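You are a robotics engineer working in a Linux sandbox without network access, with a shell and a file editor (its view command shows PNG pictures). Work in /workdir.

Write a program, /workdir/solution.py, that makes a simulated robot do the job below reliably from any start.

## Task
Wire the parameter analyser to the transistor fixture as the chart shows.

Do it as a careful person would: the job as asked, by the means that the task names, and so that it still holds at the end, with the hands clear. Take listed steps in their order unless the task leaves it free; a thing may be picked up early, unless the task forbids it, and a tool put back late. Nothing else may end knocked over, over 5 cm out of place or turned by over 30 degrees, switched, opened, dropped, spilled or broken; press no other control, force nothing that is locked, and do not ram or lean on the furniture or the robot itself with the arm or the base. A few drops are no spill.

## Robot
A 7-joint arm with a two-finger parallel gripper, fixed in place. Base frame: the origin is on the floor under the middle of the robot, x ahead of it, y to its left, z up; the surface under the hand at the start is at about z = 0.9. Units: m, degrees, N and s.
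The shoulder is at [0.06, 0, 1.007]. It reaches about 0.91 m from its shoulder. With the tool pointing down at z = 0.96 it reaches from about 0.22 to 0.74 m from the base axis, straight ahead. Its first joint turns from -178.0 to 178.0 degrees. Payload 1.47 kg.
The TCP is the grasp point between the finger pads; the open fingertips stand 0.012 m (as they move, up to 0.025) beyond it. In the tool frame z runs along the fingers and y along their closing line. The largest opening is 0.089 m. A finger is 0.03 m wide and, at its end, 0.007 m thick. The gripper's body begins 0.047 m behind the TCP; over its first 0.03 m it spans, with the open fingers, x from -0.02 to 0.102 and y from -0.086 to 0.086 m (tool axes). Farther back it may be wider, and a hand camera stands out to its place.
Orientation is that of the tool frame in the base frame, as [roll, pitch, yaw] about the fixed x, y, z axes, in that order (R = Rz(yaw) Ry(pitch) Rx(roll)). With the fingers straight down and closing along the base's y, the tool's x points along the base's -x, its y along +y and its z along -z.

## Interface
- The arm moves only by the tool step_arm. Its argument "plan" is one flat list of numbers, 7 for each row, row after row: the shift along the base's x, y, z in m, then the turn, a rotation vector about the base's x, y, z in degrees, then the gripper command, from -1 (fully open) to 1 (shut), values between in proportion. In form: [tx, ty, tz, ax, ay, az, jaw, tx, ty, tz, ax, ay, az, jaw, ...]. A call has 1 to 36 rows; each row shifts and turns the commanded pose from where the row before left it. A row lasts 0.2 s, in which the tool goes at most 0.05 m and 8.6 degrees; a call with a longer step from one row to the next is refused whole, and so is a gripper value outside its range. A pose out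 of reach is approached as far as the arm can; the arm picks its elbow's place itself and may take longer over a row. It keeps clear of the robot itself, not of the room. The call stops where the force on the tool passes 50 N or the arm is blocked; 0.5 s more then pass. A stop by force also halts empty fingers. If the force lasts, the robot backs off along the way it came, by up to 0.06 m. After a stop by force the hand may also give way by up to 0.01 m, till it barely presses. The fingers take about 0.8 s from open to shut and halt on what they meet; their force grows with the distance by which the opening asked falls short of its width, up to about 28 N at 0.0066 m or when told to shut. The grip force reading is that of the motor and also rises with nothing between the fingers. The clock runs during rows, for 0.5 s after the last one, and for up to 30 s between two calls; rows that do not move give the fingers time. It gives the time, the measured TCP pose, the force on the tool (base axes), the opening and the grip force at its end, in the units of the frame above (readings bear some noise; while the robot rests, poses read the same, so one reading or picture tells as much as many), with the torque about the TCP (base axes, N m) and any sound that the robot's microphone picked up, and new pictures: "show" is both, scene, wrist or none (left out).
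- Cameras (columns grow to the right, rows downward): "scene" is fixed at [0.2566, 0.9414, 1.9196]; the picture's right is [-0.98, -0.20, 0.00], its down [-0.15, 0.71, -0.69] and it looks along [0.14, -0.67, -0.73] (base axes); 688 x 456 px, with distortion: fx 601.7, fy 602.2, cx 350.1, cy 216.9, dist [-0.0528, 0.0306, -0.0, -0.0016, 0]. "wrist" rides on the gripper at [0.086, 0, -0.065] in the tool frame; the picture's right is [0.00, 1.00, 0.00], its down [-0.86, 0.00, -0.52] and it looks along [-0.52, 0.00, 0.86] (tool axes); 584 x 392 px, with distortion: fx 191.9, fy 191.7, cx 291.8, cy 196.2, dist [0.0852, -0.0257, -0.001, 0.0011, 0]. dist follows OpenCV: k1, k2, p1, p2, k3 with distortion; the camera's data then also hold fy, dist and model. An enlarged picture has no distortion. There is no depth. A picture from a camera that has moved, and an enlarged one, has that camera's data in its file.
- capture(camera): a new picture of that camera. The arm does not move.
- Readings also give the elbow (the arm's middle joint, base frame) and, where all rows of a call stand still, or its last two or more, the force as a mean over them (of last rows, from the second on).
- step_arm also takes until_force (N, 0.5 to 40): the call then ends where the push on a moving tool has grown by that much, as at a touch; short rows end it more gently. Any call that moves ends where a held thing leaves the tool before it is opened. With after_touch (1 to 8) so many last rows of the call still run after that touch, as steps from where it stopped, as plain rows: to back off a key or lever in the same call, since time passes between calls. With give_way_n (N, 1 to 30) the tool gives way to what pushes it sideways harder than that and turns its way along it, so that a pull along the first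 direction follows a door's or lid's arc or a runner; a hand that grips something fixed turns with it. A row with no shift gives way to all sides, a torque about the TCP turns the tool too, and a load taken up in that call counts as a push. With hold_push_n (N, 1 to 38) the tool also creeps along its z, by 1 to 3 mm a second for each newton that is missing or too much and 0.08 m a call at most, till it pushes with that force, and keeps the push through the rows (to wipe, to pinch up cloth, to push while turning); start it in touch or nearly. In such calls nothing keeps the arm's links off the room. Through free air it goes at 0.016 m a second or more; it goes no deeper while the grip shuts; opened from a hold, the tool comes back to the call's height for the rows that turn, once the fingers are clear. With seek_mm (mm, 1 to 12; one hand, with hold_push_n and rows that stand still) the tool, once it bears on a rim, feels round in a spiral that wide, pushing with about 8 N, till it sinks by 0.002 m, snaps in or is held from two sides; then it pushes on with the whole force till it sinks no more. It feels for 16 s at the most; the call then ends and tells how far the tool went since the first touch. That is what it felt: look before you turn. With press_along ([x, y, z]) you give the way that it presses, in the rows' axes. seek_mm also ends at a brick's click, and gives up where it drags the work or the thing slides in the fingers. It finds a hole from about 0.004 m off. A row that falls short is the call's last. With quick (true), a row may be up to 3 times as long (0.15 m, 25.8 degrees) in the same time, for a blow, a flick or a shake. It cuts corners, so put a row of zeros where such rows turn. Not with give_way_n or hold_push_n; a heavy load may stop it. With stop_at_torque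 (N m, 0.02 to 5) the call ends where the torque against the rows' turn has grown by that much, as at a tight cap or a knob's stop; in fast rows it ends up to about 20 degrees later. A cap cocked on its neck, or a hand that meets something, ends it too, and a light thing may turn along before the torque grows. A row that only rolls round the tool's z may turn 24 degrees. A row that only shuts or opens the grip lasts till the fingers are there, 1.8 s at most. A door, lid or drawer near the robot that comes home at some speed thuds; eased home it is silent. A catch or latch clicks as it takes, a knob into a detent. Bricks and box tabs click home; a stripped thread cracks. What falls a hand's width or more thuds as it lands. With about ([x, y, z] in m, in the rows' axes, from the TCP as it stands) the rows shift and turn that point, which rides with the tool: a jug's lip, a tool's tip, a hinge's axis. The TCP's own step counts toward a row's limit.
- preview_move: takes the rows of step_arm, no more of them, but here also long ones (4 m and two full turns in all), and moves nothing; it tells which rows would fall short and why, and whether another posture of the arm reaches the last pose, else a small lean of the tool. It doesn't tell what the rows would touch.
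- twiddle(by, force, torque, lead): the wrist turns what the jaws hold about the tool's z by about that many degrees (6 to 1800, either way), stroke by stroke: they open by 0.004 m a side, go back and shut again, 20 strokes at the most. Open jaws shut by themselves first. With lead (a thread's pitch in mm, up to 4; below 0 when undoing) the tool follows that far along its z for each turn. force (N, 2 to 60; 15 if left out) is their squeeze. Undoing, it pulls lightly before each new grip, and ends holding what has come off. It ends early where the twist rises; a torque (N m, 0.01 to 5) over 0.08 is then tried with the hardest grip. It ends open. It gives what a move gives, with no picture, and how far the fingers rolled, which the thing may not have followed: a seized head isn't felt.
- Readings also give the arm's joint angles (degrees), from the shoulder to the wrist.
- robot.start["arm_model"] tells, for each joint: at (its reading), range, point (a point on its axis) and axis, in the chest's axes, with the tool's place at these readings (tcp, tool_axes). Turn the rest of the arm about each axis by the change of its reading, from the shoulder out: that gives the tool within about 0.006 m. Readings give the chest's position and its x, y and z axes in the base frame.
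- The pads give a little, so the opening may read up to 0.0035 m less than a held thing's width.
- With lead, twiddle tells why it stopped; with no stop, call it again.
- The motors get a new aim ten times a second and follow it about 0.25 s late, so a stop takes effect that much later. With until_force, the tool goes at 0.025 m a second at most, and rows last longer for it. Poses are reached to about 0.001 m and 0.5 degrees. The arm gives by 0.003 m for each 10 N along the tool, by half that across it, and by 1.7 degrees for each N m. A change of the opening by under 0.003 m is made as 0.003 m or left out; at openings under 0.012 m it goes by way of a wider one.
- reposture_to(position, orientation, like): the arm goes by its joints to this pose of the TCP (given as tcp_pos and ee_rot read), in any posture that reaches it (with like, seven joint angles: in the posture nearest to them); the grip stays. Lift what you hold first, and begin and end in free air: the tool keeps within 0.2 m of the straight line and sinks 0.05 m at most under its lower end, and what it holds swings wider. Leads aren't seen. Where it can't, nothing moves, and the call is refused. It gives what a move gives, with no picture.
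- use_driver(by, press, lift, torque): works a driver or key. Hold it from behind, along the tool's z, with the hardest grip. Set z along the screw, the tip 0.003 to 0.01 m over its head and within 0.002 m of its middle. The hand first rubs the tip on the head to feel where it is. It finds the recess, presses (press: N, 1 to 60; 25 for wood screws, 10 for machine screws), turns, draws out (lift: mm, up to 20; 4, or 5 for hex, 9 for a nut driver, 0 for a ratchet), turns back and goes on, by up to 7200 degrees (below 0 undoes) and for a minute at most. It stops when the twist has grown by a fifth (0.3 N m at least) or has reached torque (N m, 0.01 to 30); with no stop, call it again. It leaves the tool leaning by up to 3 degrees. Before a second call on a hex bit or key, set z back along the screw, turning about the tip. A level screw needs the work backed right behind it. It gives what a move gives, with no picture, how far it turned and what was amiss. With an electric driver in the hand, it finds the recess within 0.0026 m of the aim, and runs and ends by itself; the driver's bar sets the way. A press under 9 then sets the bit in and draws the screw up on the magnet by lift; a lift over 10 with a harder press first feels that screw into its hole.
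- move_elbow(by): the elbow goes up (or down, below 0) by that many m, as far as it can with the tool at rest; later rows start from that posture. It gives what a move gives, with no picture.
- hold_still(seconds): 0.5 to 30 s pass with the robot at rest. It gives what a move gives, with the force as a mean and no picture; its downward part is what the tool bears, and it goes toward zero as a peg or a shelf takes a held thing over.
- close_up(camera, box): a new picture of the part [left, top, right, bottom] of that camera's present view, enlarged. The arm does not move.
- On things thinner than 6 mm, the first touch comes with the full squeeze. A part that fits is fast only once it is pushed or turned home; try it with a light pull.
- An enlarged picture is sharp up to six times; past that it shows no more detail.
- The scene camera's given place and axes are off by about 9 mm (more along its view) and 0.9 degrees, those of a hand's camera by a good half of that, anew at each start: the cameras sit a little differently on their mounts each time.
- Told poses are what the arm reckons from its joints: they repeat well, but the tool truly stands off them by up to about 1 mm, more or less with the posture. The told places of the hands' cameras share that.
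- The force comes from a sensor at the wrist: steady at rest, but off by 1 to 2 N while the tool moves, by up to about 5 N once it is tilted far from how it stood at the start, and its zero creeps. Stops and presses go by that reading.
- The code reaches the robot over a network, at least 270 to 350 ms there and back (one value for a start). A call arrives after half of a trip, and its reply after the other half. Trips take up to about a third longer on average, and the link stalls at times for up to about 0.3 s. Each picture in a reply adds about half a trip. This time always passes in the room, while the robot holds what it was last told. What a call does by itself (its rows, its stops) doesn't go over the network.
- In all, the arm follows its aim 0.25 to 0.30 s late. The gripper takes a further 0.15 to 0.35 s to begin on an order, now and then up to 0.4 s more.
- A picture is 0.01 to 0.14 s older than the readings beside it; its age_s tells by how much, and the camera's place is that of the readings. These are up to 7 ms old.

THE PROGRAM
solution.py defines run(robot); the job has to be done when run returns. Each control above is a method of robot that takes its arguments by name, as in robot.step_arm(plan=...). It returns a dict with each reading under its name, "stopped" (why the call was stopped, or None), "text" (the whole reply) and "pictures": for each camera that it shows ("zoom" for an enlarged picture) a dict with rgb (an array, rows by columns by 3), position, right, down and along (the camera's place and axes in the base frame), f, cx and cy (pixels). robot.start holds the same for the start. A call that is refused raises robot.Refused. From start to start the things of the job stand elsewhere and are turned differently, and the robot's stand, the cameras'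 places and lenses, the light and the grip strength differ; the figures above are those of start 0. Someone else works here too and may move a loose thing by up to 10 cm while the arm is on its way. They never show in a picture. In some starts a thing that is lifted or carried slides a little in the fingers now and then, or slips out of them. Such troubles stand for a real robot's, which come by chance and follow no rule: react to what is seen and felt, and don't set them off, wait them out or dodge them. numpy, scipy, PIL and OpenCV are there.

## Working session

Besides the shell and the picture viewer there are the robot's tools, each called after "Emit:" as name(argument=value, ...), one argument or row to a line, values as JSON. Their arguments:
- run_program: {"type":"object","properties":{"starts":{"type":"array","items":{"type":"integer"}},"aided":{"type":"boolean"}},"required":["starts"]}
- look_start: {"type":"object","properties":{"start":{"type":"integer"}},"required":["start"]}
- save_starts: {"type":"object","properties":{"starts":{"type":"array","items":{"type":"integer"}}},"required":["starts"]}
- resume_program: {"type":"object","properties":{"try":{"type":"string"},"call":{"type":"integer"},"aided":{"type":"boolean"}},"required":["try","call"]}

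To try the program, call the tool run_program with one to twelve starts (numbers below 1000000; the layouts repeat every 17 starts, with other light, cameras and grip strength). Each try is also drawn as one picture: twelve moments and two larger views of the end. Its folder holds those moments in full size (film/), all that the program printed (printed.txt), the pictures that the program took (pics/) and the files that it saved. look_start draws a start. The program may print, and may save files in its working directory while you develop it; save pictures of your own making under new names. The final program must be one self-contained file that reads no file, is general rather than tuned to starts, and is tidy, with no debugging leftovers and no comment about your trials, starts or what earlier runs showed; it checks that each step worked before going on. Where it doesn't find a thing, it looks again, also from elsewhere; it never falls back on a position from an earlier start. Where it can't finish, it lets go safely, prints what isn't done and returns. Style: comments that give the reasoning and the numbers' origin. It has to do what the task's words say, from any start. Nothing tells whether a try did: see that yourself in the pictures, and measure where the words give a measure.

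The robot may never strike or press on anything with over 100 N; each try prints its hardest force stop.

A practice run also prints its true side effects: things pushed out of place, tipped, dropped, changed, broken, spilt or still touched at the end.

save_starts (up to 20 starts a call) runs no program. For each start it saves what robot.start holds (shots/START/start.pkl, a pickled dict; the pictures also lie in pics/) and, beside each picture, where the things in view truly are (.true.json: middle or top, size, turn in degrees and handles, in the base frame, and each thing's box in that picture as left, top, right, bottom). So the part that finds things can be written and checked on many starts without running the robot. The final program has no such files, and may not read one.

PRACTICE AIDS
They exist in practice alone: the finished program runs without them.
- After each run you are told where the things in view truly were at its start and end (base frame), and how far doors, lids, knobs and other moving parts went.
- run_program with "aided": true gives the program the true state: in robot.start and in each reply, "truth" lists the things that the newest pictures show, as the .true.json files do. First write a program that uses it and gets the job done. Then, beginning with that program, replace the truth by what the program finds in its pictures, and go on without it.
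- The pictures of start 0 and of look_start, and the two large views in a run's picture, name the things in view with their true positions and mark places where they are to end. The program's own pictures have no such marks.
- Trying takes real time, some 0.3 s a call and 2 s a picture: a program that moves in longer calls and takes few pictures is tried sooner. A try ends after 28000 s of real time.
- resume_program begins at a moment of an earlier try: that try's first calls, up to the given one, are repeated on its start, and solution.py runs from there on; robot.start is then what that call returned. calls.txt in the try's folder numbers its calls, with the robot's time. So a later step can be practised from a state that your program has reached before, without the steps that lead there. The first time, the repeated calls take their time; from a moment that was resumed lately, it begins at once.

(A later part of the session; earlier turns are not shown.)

View /workdir/v/a.png

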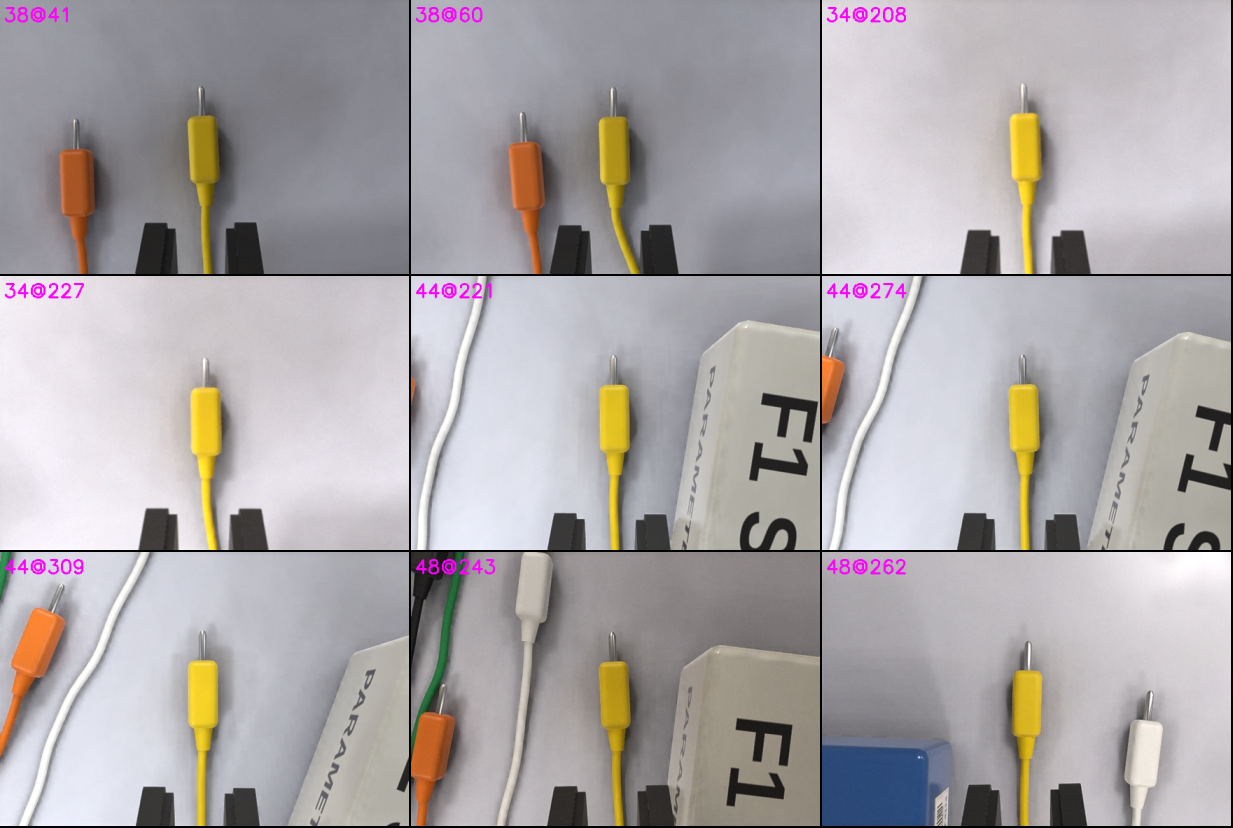

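```bash
cd /workdir && ls && wc -l src/*.py
```

```text
__pycache__
ba1.py
bak
dv.py
e_cord.py
e_free.py
e_lift.py
e_main.py
e_pad.py
e_peel.py
e_res.py
e_step.py
e_survey.py
e_tip.py
e_under.py
exp1.py
exp2.py
exp3.py
exp4.py
exp5.py
ih.py
k2.py
kin.py
lg.py
lib.py
m1.py
m2.py
m3.py
mk.sh
mont.py
old_f_work.py
old_g_free_prop.py
old_h_free_one.py
old_h_free_two.py
pics
pu.py
runs
shots
sm.py
solution.py
src
start0
t1.py
t10.py
t11.py
t12.py
t13.py
t14.py
t15.py
t2.py
t3.py
t4.py
t5.py
t6.py
t7.py
t8.py
t9.py
t_find.py
v
  131 src/a_geometry.py
  204 src/b_arm.py
  183 src/c_boxes.py
  123 src/d_bench.py
   27 src/dev.py
  163 src/e_plugs.py
  335 src/f_handle.py
  206 src/g_wire.py
  179 src/h_free.py
  122 src/i_chart.py
   31 src/j_main.py
 1704 total
```

```bash
cd /workdir && cat src/a_geometry.py src/b_arm.py
```

```text
"""Wire the parameter analyser to the transistor fixture as the wiring chart shows."""
from itertools import product

import cv2
import numpy as np
from scipy import ndimage
from scipy.optimize import least_squares
from scipy.spatial.transform import Rotation

UP = np.array([0.0, 0.0, 1.0])
MAX_OPENING = 0.089


class Trouble(Exception):
    """A step did not work; the text says which."""


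# ---------------------------------------------------------------- geometry

def heading(azimuth):
    """The level unit vector at this azimuth (degrees from the base's x)."""
    return np.array([np.cos(np.radians(azimuth)), np.sin(np.radians(azimuth)), 0.0])


def azimuth_of(vector):
    return float(np.degrees(np.arctan2(vector[1], vector[0])))


def wrap(angle):
    return (angle + 180.0) % 360.0 - 180.0


def turn(axis, angle):
    return Rotation.from_rotvec(np.asarray(axis, float) * angle, degrees=True).as_matrix()


def lean(azimuth, tilt):
    """Tool axes with the camera's side toward the azimuth and the fingers tilted that way."""
    a, t = heading(azimuth), np.radians(tilt)
    z = a * np.sin(t) - UP * np.cos(t)
    x = a * np.cos(t) + UP * np.sin(t)
    return np.column_stack([x, np.cross(z, x), z])


def level_grid(centre, azimuth, half_length, half_width, cell):
    """Points of a level patch, laid out as seen from above with the azimuth at the top."""
    rows, columns = (int(round(h / cell)) for h in (half_length, half_width))
    ahead = -cell * np.arange(-rows, rows + 1)[:, None, None]
    left = -cell * np.arange(-columns, columns + 1)[None, :, None]
    return centre + ahead * heading(azimuth) + left * heading(azimuth + 90)


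def grid_point(grid, row, column):
    return grid[0, 0] + row * (grid[1, 0] - grid[0, 0]) + column * (grid[0, 1] - grid[0, 0])


def peak(score):
    """Row, column (to a part of a cell, by a parabola) and value of a map's highest point."""
    i, j = np.unravel_index(np.argmax(score), score.shape)

    def offset(line, k):
        if not 0 < k < len(line) - 1:
            return 0.0
        bend = line[k - 1] - 2 * line[k] + line[k + 1]
        return 0.5 * (line[k - 1] - line[k + 1]) / bend if bend < 0 else 0.0

    return i + offset(score[:, j], i), j + offset(score[i], j), float(score[i, j])


def correlate(image, template, mask=None):
    """Normalised correlation; flat places, where it is undefined, count as no match."""
    score = cv2.matchTemplate(np.float32(image), np.float32(template), cv2.TM_CCOEFF_NORMED,
                              mask=None if mask is None else np.float32(mask))
    return np.where(np.abs(np.nan_to_num(score, nan=9.0)) <= 1.001, score, 0.0)


# ---------------------------------------------------------------- cameras

# The hand camera's place and axes (right, down, along) in the tool frame, from the data sheet.
CAMERA_PLACE = np.array([0.0861, 0.0, -0.0655])
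CAMERA_SQUINT = 31.12
CAMERA_AXES = turn([0, 1, 0], -CAMERA_SQUINT) @ turn(UP, 90)


class View:
    """A picture with its camera. mount is the true camera's shift and turn from the told one."""

    def __init__(self, picture, mount=np.zeros(6)):
        self.picture = picture
        self.rgb = picture["rgb"]
        self.focal = np.array([picture["f"], picture.get("fy", picture["f"])])
        self.middle = np.array([picture["cx"], picture["cy"]])
        self.dist = np.array(picture.get("dist", np.zeros(5)), float)
        told = np.column_stack([picture["right"], picture["down"], picture["along"]])
        told = Rotation.from_matrix(told).as_matrix()
        self.place = picture["position"] + told @ mount[:3]
        self.axes = told @ Rotation.from_rotvec(mount[3:]).as_matrix()
        # The told camera pose is steadier than the TCP reading, so it serves as the tool's pose.
        self.tool_axes = told @ CAMERA_AXES.T
        self.tcp = picture["position"] - self.tool_axes @ CAMERA_PLACE

    def project(self, points):
        local = (np.asarray(points) - self.place) @ self.axes
        depth = np.maximum(local[..., 2], 1e-6)
        x, y = local[..., 0] / depth, local[..., 1] / depth
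        k1, k2, p1, p2, _ = self.dist
        r2 = x * x + y * y
        scale = 1 + k1 * r2 + k2 * r2 * r2
        bent = np.stack([x * scale + 2 * p1 * x * y + p2 * (r2 + 2 * x * x),
                         y * scale + p1 * (r2 + 2 * y * y) + 2 * p2 * x * y], -1)
        # Beyond the picture's corners the distortion polynomial folds back.
        return np.where((r2 < 3.2)[..., None], bent * self.focal + self.middle, -1000.0)

    def ray(self, pixel):
        flat = (np.asarray(pixel, float) - self.middle) / self.focal
        x, y = cv2.undistortPoints(flat.reshape(1, 1, 2), np.eye(3), self.dist).ravel()
        return self.axes @ np.array([x, y, 1.0])

    def on_plane(self, pixel, point, normal=UP):
        ray = self.ray(pixel)
        return self.place + ray * ((point - self.place) @ normal) / (ray @ normal)

    def sample(self, points):
        """The colours seen at a grid of points, and which of them lie in the picture."""
        pixels = np.float32(self.project(points))
        limit = np.array(self.rgb.shape[1::-1]) - 2
        colours = cv2.remap(self.rgb, pixels[..., 0], pixels[..., 1], cv2.INTER_CUBIC,
                            borderMode=cv2.BORDER_REPLICATE)
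        return np.float32(colours), ((pixels >= 1) & (pixels <= limit)).all(-1)


# ---------------------------------------------------------------- the arm

class Arm:
    """Moves the tool through absolute poses; keeps the commanded pose, which the rows shift."""

    def __init__(self, robot):
        self.robot = robot
        self.reply = robot.start
        self.lens = robot.start["pictures"]["wrist"]
        self.mount = np.zeros(6)
        self.opening = robot.start["gripper_width"]
        self.heard = ""
        self.take_reading()

    def take_reading(self):
        self.place, self.axes = self.tcp, self.tool_axes

    @property
    def tcp(self):
        return np.array(self.reply["tcp_pos"])

    @property
    def tool_axes(self):
        return Rotation.from_euler("xyz", self.reply["ee_rot"], degrees=True).as_matrix()

    @property
    def force(self):
        return np.array(self.reply["wrist_force"])

    @property
    def width(self):
        return self.reply["gripper_width"]

    @property
    def joints(self):
        return np.array(self.reply["joint angles"])

    def send(self, rows, **options):
        """Run rows of (shift, turn); True if they all ran."""
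        jaw = float(np.clip(1 - 2 * self.opening / MAX_OPENING, -1, 1))
        for first in range(0, len(rows), 36):
            part = rows[first:first + 36]
            plan = [float(number) for row in part for number in (*row, jaw)]
            self.reply = self.robot.step_arm(plan=plan, **options)
            self.heard += str(self.reply.get("heard") or "")
            for row in part:
                self.place = self.place + row[:3]
                self.axes = Rotation.from_rotvec(row[3:], degrees=True).as_matrix() @ self.axes
            # Rows that fall short are not reported as a stop, but leave the tool elsewhere too.
            if self.reply["stopped"] or "out of reach" in self.reply["text"] or np.linalg.norm(self.tcp - self.place) > 0.04:
                self.take_reading()
                return False
        return True

    def move(self, *poses, step=0.04, **options):
        """Go straight from pose to pose (place, axes); True if nothing stopped the arm."""
        rows, place, axes = [], self.place, self.axes
        for next_place, next_axes in poses:
            shift = next_place - place
            rotation = Rotation.from_matrix(next_axes @ axes.T).as_rotvec(degrees=True)
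            count = int(np.ceil(max(np.linalg.norm(shift) / step, np.linalg.norm(rotation) / 8, 1)))
            rows += [np.r_[shift, rotation] / count] * count
            place, axes = next_place, next_axes
        return self.send(rows, **options)

    def shift(self, by, **options):
        return self.move((self.place + by, self.axes), **options)

    def grip(self, opening, **options):
        self.opening = opening
        self.send([np.zeros(6)], **options)

    def reposture(self, place, axes, joints):
        """Go by the joints, which also undoes any twisted posture; True if the arm could."""
        angles = Rotation.from_matrix(axes).as_euler("xyz", degrees=True)
        try:
            self.reply = self.robot.reposture_to(position=[float(v) for v in place],
                                                 orientation=[float(v) for v in angles],
                                                 like=[float(v) for v in joints])
        except self.robot.Refused:
            return False
        self.take_reading()
        return not self.reply["stopped"]

    def look(self):
        return View(self.robot.capture(camera="wrist")["pictures"]["wrist"], self.mount)

    def expected_view(self):
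        """The hand camera as it stands now, for aiming a close-up."""
        right, down, along = (self.tool_axes @ CAMERA_AXES).T
        place = self.tcp + self.tool_axes @ CAMERA_PLACE
        return View(dict(self.lens, position=place, right=right, down=down, along=along), self.mount)

    def look_at(self, points):
        """A close-up that holds these points, at most six times enlarged (no sharper beyond)."""
        pixels = self.expected_view().project(np.reshape(points, (-1, 3)))
        size = np.array(self.lens["rgb"].shape[1::-1], float)
        low, high = np.clip(pixels.min(0), 0, size), np.clip(pixels.max(0), 0, size)
        half = size / 2 * max(((high - low) / size).max(), 1 / 6)
        middle = np.clip((low + high) / 2, half, size - half)
        box = [int(round(v)) for v in (*(middle - half), *(middle + half))]
        return View(self.robot.close_up(camera="wrist", box=box)["pictures"]["zoom"], self.mount)


def camera_pose(place, azimuth, tilt):
    """The tool pose that puts the hand camera here, looking tilt degrees from straight down."""
    axes = lean(azimuth, tilt + CAMERA_SQUINT)
    return place - axes @ CAMERA_PLACE, axes


def hand_blocks(opening):
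    """The hand as blocks (x, y and z ranges in the tool frame), measured from pictures of it."""
    w = opening / 2
    finger = [(-0.016, 0.016, w, w + 0.007, -0.021, 0.024),
              (-0.008, 0.008, w, w + 0.014, -0.021, 0.013),
              (-0.014, 0.014, w, w + 0.018, -0.030, -0.016),
              (-0.007, 0.007, w, w + 0.035, -0.046, -0.028),
              (-0.008, 0.008, w, w + 0.053, -0.068, -0.042)]
    body = [(-0.025, 0.025, -0.053, 0.053, -0.080, -0.047),
            (-0.038, 0.038, -0.053, 0.053, -0.155, -0.080),
            (-0.058, -0.035, -0.013, 0.013, -0.126, -0.086),
            (0.020, 0.102, -0.020, 0.020, -0.095, -0.050),
            (-0.050, 0.050, -0.050, 0.050, -0.300, -0.155)]
    return finger + [(x0, x1, -y1, -y0, z0, z1) for x0, x1, y0, y1, z0, z1 in finger] + body


def block_points(block, spacing):
    spans = [np.linspace(low, high, int((high - low) / spacing) + 2) for low, high in np.reshape(block, (3, 2))]
    return np.stack(np.meshgrid(*spans), -1).reshape(-1, 3)


# The camera mast on the robot's own stand, and how far the elbow's middle must keep from it.
MAST, MAST_CLEARANCE = np.array([-0.095, 0.16]), 0.125


class Chain:
    """The arm's joints, to foresee the postures that a path will bring."""

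    def __init__(self, start):
        model = start["arm_model"]
        chest, chest_axes = np.array(start["chest position"]), np.array(start["chest axes"]).T
        self.zero, self.limits = np.array(model["at"]), np.array(model["range"])
        self.points = chest + np.array(model["point"]) @ chest_axes.T
        self.directions = np.array(model["axis"]) @ chest_axes.T
        self.tcp = chest + chest_axes @ model["tcp"]
        self.axes = chest_axes @ np.array(model["tool_axes"]).T

    def forward(self, joints):
        turns = Rotation.from_rotvec(self.directions * (joints - self.zero)[:, None], degrees=True).as_matrix()
        rotation, shift, points, directions = np.eye(3), np.zeros(3), [], []
        for point, direction, own in zip(self.points, self.directions, turns):
            points.append(rotation @ point + shift)
            directions.append(rotation @ direction)
            rotation = rotation @ own
            shift = points[-1] - rotation @ point
        return rotation @ self.tcp + shift, rotation @ self.axes, np.array(points), np.array(directions)

    def reach(self, joints, place, axes):
        """The joints for a pose by the least motion, which is how the arm chooses too; or None."""
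        for _ in range(25):
            tcp, tool, points, directions = self.forward(joints)
            error = np.r_[place - tcp, Rotation.from_matrix(axes @ tool.T).as_rotvec()]
            if np.abs(error).max() < 0.001:
                return joints
            jacobian = np.vstack([np.cross(directions, tcp - points).T, directions.T])
            change = jacobian.T @ np.linalg.solve(jacobian @ jacobian.T + 1e-4 * np.eye(6), error)
            joints = joints + np.degrees(change) * min(1.0, 0.3 / np.abs(change).max())
        return None

    def strain(self, joints, poses, floor):
        """How awkward the way through these poses is: under 1 it is safe, and 0 is easy."""
        worst = 0.0
        for place, axes in poses:
            tcp, tool = self.forward(joints)[:2]
            rotation = Rotation.from_matrix(axes @ tool.T).as_rotvec()
            count = int(max(np.linalg.norm(place - tcp) / 0.06, np.linalg.norm(rotation) / 0.25)) + 1
            for part in np.arange(1, count + 1) / count:
                joints = self.reach(joints, tcp + part * (place - tcp),
                                    Rotation.from_rotvec(part * rotation).as_matrix() @ tool)
                if joints is None:
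                    return np.inf
                elbow = self.forward(joints)[2][2:4]
                margin = np.minimum(joints - self.limits[:, 0], self.limits[:, 1] - joints).min()
                worst = max(worst, 1 - (margin - 6) / 24, 1 - (elbow[:, 2].min() - floor - 0.17) / 0.1,
                            1 - (np.linalg.norm(elbow[:, :2] - MAST, axis=1).min() - MAST_CLEARANCE) / 0.05)
        return worst

    def best_posture(self, poses, floor):
        """The strain and the joints of the best elbow swing to begin these poses with."""
        place, axes = poses[0]
        bearing = azimuth_of(place)
        roll = wrap(bearing - azimuth_of(axes[:, 0]))
        best = (np.inf, None)
        for swing in (0, 25, -25, 50, -50, 80, -80):
            joints = self.reach(np.array([bearing + swing, -30, -swing, 100, 0, 80, roll]), place, axes)
            if joints is not None:
                strain = self.strain(joints, poses, floor) + abs(swing) / 500
                if strain < best[0]:
                    best = (strain, joints)
            if best[0] < 0.25:
                break
        return best
```

```bash
cd /workdir && cat src/c_boxes.py src/d_bench.py
```

```text
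# ---------------------------------------------------------------- the two boxes

# Sizes of the apparatus, measured from pictures: seven sockets in a row on each box's top.
SOCKETS = 7
PITCH = 0.038
SOCKET_RADIUS = 0.0083
BOX_HALF_WIDTH, BOX_FRONT, BOX_BACK = 0.148, 0.049, 0.098
ANALYSER_HEIGHT, FIXTURE_HEIGHT = 0.070, 0.055
PORTRAIT_CELL = 0.0005


class Box:
    """pose: the middle socket's x, y, z, the azimuth of the box's back, and the row's slope."""

    def __init__(self, name, height, pose):
        self.name, self.height, self.pose = name, height, np.array(pose, float)
        self.portrait = None
        self.plugged = {}

    @property
    def centre(self):
        return self.pose[:3]

    @property
    def azimuth(self):
        return self.pose[3]

    def point(self, back, left, pose=None):
        """A point of the top, given from the middle socket."""
        pose = self.pose if pose is None else pose
        back, left = np.asarray(back)[..., None], np.asarray(left)[..., None]
        return pose[:3] + back * heading(pose[3]) + left * (heading(pose[3] + 90) + pose[4] * UP)

    def socket(self, index, pose=None):
        """Sockets count from the left as the robot sees them."""
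        return self.point(0.0, (SOCKETS // 2 - np.asarray(index)) * PITCH, pose)

    def local(self, points):
        """Back, left and height over the top."""
        axes = np.column_stack([heading(self.azimuth), heading(self.azimuth + 90), UP])
        return (points - self.centre) @ axes

    def outside(self, points):
        """Level distance from the box's outline, below 0 within it."""
        local = self.local(points)
        along = np.maximum(local[..., 0] - BOX_BACK, -BOX_FRONT - local[..., 0])
        across = np.abs(local[..., 1]) - BOX_HALF_WIDTH
        return np.where((along > 0) & (across > 0), np.hypot(along, across), np.maximum(along, across))

    def corners(self):
        return self.point(np.array([-BOX_FRONT, -BOX_FRONT, BOX_BACK, BOX_BACK]),
                          np.array([1, -1, -1, 1]) * BOX_HALF_WIDTH)

    def grey(self, colours):
        """The lettering is black on the analyser and white on the fixture; coloured leads fade from this."""
        return colours.max(-1) if self.name == "analyser" else colours.min(-1)

    def top_grid(self, pose, margin, cell):
        """The top without its rounded edge, in whole cells of all the sizes in use, plus a margin."""
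        return level_grid(self.point(0.024, 0.0, pose), pose[3], 0.072 + margin, 0.144 + margin, cell)

    def match(self, view, cell, reach, turns):
        """The pose, within reach and these turns, at which a view best shows the portrait's lettering."""
        def lettering(colours):
            grey = self.grey(colours)
            return cv2.GaussianBlur(grey, (0, 0), 0.7) - cv2.GaussianBlur(grey, (0, 0), 0.008 / cell)

        size = self.top_grid(self.pose, 0.0, cell).shape[1::-1]
        template = lettering(cv2.resize(self.portrait, size, interpolation=cv2.INTER_AREA))
        # Only the lettering's own places count, so that plugs and cords on the top do little harm.
        mask = ndimage.maximum_filter(np.abs(template) > 0.4 * np.abs(template).max(), int(0.006 / cell) + 1)
        fits = []
        for angle in turns:
            grid = self.top_grid(self.pose + [0, 0, 0, angle, 0], reach, cell)
            row, column, score = peak(correlate(lettering(view.sample(grid)[0]), template, mask))
            fits.append((*grid_point(grid, row + size[1] // 2, column + size[0] // 2), self.azimuth + angle, score))
        fits = np.array(fits)
        best, _, score = peak(fits[:, 4:])
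        x, y, z, azimuth = (np.interp(best, np.arange(len(fits)), fits[:, k]) for k in range(4))
        return np.r_[[x, y, z] - 0.024 * heading(azimuth), azimuth, self.pose[4]], score


def socket_scores(colours, cell):
    """How much each cell of a level patch looks like the middle of a socket's dark disc."""
    reach = int(round(1.5 * SOCKET_RADIUS / cell))
    radius = cell * np.hypot(*np.mgrid[-reach:reach + 1, -reach:reach + 1])
    template = np.clip((radius - SOCKET_RADIUS) / max(cell, 0.0005), -1, 1)
    # The middle is left out: the hole's bright rim lies there.
    mask = (radius > 0.5 * SOCKET_RADIUS) & (radius < 1.5 * SOCKET_RADIUS)
    return np.pad(correlate(colours.max(-1), template, mask), reach)


def spot_socket(view, guess, reach):
    """The socket within reach of the guess, on the level of the guess, and how well it matches."""
    half = reach + 1.5 * SOCKET_RADIUS
    grid = level_grid(guess, 0, half, half, 0.0004)
    colours, seen = view.sample(grid)
    if not seen.all():
        return guess, 0.0
    row, column, score = peak(socket_scores(colours, 0.0004))
    return grid_point(grid, row, column), score


def find_socket_rows(view, level):
    """Rows of seven evenly spaced discs: (end to end sockets, mean colour of the top) each."""
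    cell = 0.0012
    grid = level_grid(np.r_[view.place[:2], level], 0, 0.55, 0.55, cell)
    colours, seen = view.sample(grid)
    score = socket_scores(colours, cell) * seen
    spots = np.argwhere((score == ndimage.maximum_filter(score, 11)) & (score > 0.55))
    lenient = ndimage.maximum_filter(score, 3)
    found = []
    for first in spots:
        span = np.linalg.norm(spots - first, axis=1) * cell / (PITCH * (SOCKETS - 1))
        for last in spots[np.abs(span - 1) < 0.12]:
            cells = np.rint(np.linspace(first, last, SOCKETS)).astype(int)
            scores = np.sort(lenient[tuple(cells.T)])
            # Glare or a cord may spoil one socket of the row.
            if scores[1] > 0.5:
                found.append((scores.mean(), cells))
    rows = []
    for _, cells in sorted(found, key=lambda item: -item[0]):
        points = grid[tuple(cells.T)]
        if all(np.linalg.norm(points[3] - other[3]) > 5 * PITCH for other, _ in rows):
            between = (cells[1:] + cells[:-1]) // 2
            rows.append((points, np.median(colours[tuple(between.T)], axis=0)))
    return rows[:2]


def boxes_in(view, table):
    """The analyser and the fixture as one picture from above places them, or None."""
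    rows = find_socket_rows(view, table + (ANALYSER_HEIGHT + FIXTURE_HEIGHT) / 2)
    if len(rows) < 2:
        return None
    # The fixture is the blue box, the analyser the pale one.
    rows.sort(key=lambda row: row[1][2] / row[1].sum())
    boxes = []
    for (points, _), name, height in zip(rows, ("analyser", "fixture"), (ANALYSER_HEIGHT, FIXTURE_HEIGHT)):
        along = points[-1] - points[0]
        # The known length of the row gives its distance from the camera.
        centre = view.place + (points.mean(0) - view.place) * PITCH * (SOCKETS - 1) / np.linalg.norm(along)
        back = np.cross(UP, along)
        boxes.append(Box(name, height, [*centre, azimuth_of(back * np.sign(back @ centre)), 0.0]))
    return boxes


def sightings_in(view, boxes, reach):
    """(picture, box number, socket number, pixel) of the bare sockets that a view shows well."""
    found = []
    for number, box in enumerate(boxes):
        for index in range(SOCKETS):
            point, score = spot_socket(view, box.socket(index), reach)
            if score > 0.8:
                found.append((view.picture, number, index, view.project(point)))
    return found


def adjust(sightings, boxes, mount, free_mount):
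    """Fit the boxes' poses, and the camera's mount if asked, to the sightings; gives the mount."""
    groups = {}
    for picture, number, index, pixel in sightings:
        groups.setdefault((id(picture), number), (picture, number, []))[2].append((index, *pixel))
    groups = [(picture, number, np.array(rows)) for picture, number, rows in groups.values()]
    start = np.r_[mount, boxes[0].pose, boxes[1].pose]
    # Loose priors, so that whatever the sightings leave open stays as it was. The mount is told
    # to about 5 mm and half a degree.
    spread = np.r_[np.repeat([0.005, 0.01], 3) * (1 if free_mount else 1e-4), [0.1, 0.1, 0.01, 20, 0.02] * 2]

    def errors(change):
        values = start + change * spread
        parts = [change]
        for picture, number, rows in groups:
            view = View(picture, values[:6])
            points = boxes[number].socket(rows[:, 0], values[6 + 5 * number:11 + 5 * number])
            # In units of a milliradian, which is about what a sighting is good to.
            parts.append(((view.project(points) - rows[:, 1:]) / view.focal * 1000).ravel())
        return np.concatenate(parts)

    values = start + least_squares(errors, np.zeros(16), loss="soft_l1", f_scale=2.0).x * spread
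    boxes[0].pose, boxes[1].pose = values[6:11], values[11:16]
    return values[:6]


# ---------------------------------------------------------------- the bench

NOMINAL_TABLE = 0.9
# The hand camera sees the whole bench from here: distance from the base axis, height over the table.
OVERVIEW_REACH, OVERVIEW_HEIGHT = 0.42, 0.46
# The elbow-up posture with a straight wrist, apart from the first joint.
EASY_POSTURE = [-30, 0, 100, 0, 80, 0]
# A plug in its socket, with the first bend of its cord.
STANDING_HEIGHT = 0.05


class Bench:
    """What is known of the work place."""

    def __init__(self, arm):
        self.arm = arm
        self.chain = Chain(arm.robot.start)
        self.table = NOMINAL_TABLE
        self.azimuth = 0.0
        self.boxes = []

    @property
    def ahead(self):
        return heading(self.azimuth)

    @property
    def left(self):
        return heading(self.azimuth + 90)

    def high_pose(self, azimuth, aside=0.0):
        place = self.ahead * OVERVIEW_REACH + self.left * aside + UP * (self.table + OVERVIEW_HEIGHT)
        return camera_pose(place, azimuth, 0)

    def go_over(self):
        """Take the hand to where it overlooks the bench."""
        pose = self.high_pose(self.azimuth)
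        if not self.arm.reposture(*pose, [self.azimuth, *EASY_POSTURE]):
            self.arm.move(pose)

    def face(self, point, azimuth, tilt, distance):
        """Aim the hand camera at a point."""
        self.arm.move(camera_pose(point - distance * lean(azimuth, tilt)[:, 2], azimuth, tilt))

    def hidden(self, view, points):
        """Which of these points the view can't see for the fingers or the boxes."""
        solids = [view.tcp + block_points(block, 1.0) @ view.tool_axes.T
                  for block in hand_blocks(self.arm.width)[:11]]
        if points[0, 0, 2] < self.table + 0.03:
            solids += [np.vstack([box.corners(), box.corners() - UP * box.height]) for box in self.boxes]
            solids += [box.socket(index) + block_points((-0.009, 0.009, -0.009, 0.009, 0, STANDING_HEIGHT), 1.0)
                       for box in self.boxes for index in box.plugged]
        # Outlines are drawn in an ideal camera, where edges stay straight.
        size, focal = 1400, 350.0

        def ideal(places):
            local = (places - view.place) @ view.axes
            return local[..., :2] / np.maximum(local[..., 2:], 0.005) * focal + size / 2

        cover = np.zeros((size, size), np.uint8)
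        for solid in solids:
            cv2.fillConvexPoly(cover, cv2.convexHull(np.int32(np.rint(ideal(solid)))), 1)
        pixels = np.float32(ideal(points))
        return cv2.remap(cv2.dilate(cover, np.ones((3, 3))), pixels[..., 0], pixels[..., 1], cv2.INTER_NEAREST) > 0

    def survey(self):
        """Find the boxes, then fit them and the camera's mount to views from several sides."""
        arm = self.arm
        # Shut fingers hide the least.
        arm.grip(0.012)
        for self.azimuth in (0, 45, -45, 90, -90, 20, -20):
            self.go_over()
            view = arm.look()
            self.boxes = boxes_in(view, self.table)
            if self.boxes:
                break
        else:
            raise Trouble("the analyser and the fixture were not found")
        self.azimuth = azimuth_of(sum(heading(box.azimuth) for box in self.boxes))
        sightings = sightings_in(view, self.boxes, 0.005)
        analyser, fixture = self.boxes
        portraits = []
        # Turning the hand about two different axes tells the camera's offset from the boxes' places.
        for box, swing, tilt in ((analyser, 0, 0), (analyser, 70, 20), (analyser, 150, -55),
                                 (fixture, 0, 0), (fixture, -70, 20), (fixture, -150, -55)):
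            self.face(box.point(-0.02 if tilt else -0.04, 0.0), self.azimuth + swing, tilt, 0.26)
            view = arm.look_at(box.corners() if tilt == 0 else box.socket([-0.7, SOCKETS - 0.3]))
            sightings += sightings_in(view, self.boxes, 0.010)
            arm.mount = adjust(sightings, self.boxes, arm.mount, True)
            if tilt == 0:
                portraits.append(view.picture)
            elif tilt < 0:
                self.go_over()
        for box, picture in zip(self.boxes, portraits):
            box.portrait = View(picture, arm.mount).sample(box.top_grid(box.pose, 0.0, PORTRAIT_CELL))[0]
        # The sockets' discs stand half a millimetre proud of the tops.
        self.table = min(box.centre[2] - box.height for box in self.boxes) - 0.0005
        log('mount', arm.mount.tolist()); log('boxes', [x.pose.tolist() for x in self.boxes], 'table', self.table, 'az', self.azimuth)

    def follow_boxes(self, view):
        """Boxes are loose. Measure anew any that this view shows out of place; True if there was one."""
        moved = False
        for box in self.boxes:
            pose, score = box.match(view, 0.002, 0.006, [-1, 0, 1])
            if score > 0.4 and np.linalg.norm(pose[:2] - box.pose[:2]) < 0.0015 and abs(pose[3] - box.pose[3]) < 0.7:
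                continue
            far_pose, far_score = box.match(view, 0.003, 0.12, np.arange(-36, 37, 3))
            self.measure(box, far_pose if far_score > score + 0.05 else pose)
            moved = True
        return moved

    def measure(self, box, guess):
        """Measure a box from close above, where it stands within 1 cm and 3 degrees of the guess."""
        known, box.pose = box.pose, guess
        self.face(box.point(-0.04, 0.0), self.azimuth, 0, 0.28)
        view = self.arm.look_at(box.corners())
        box.pose, score = box.match(view, 0.001, 0.01, np.arange(-3, 3.1, 0.5))
        if score < 0.45:
            box.pose = known
            raise Trouble(f"the {box.name} was not found again")
        adjust(sightings_in(view, self.boxes, 0.005), self.boxes, self.arm.mount, False)
        log('measured', box.name, box.pose, score)
```

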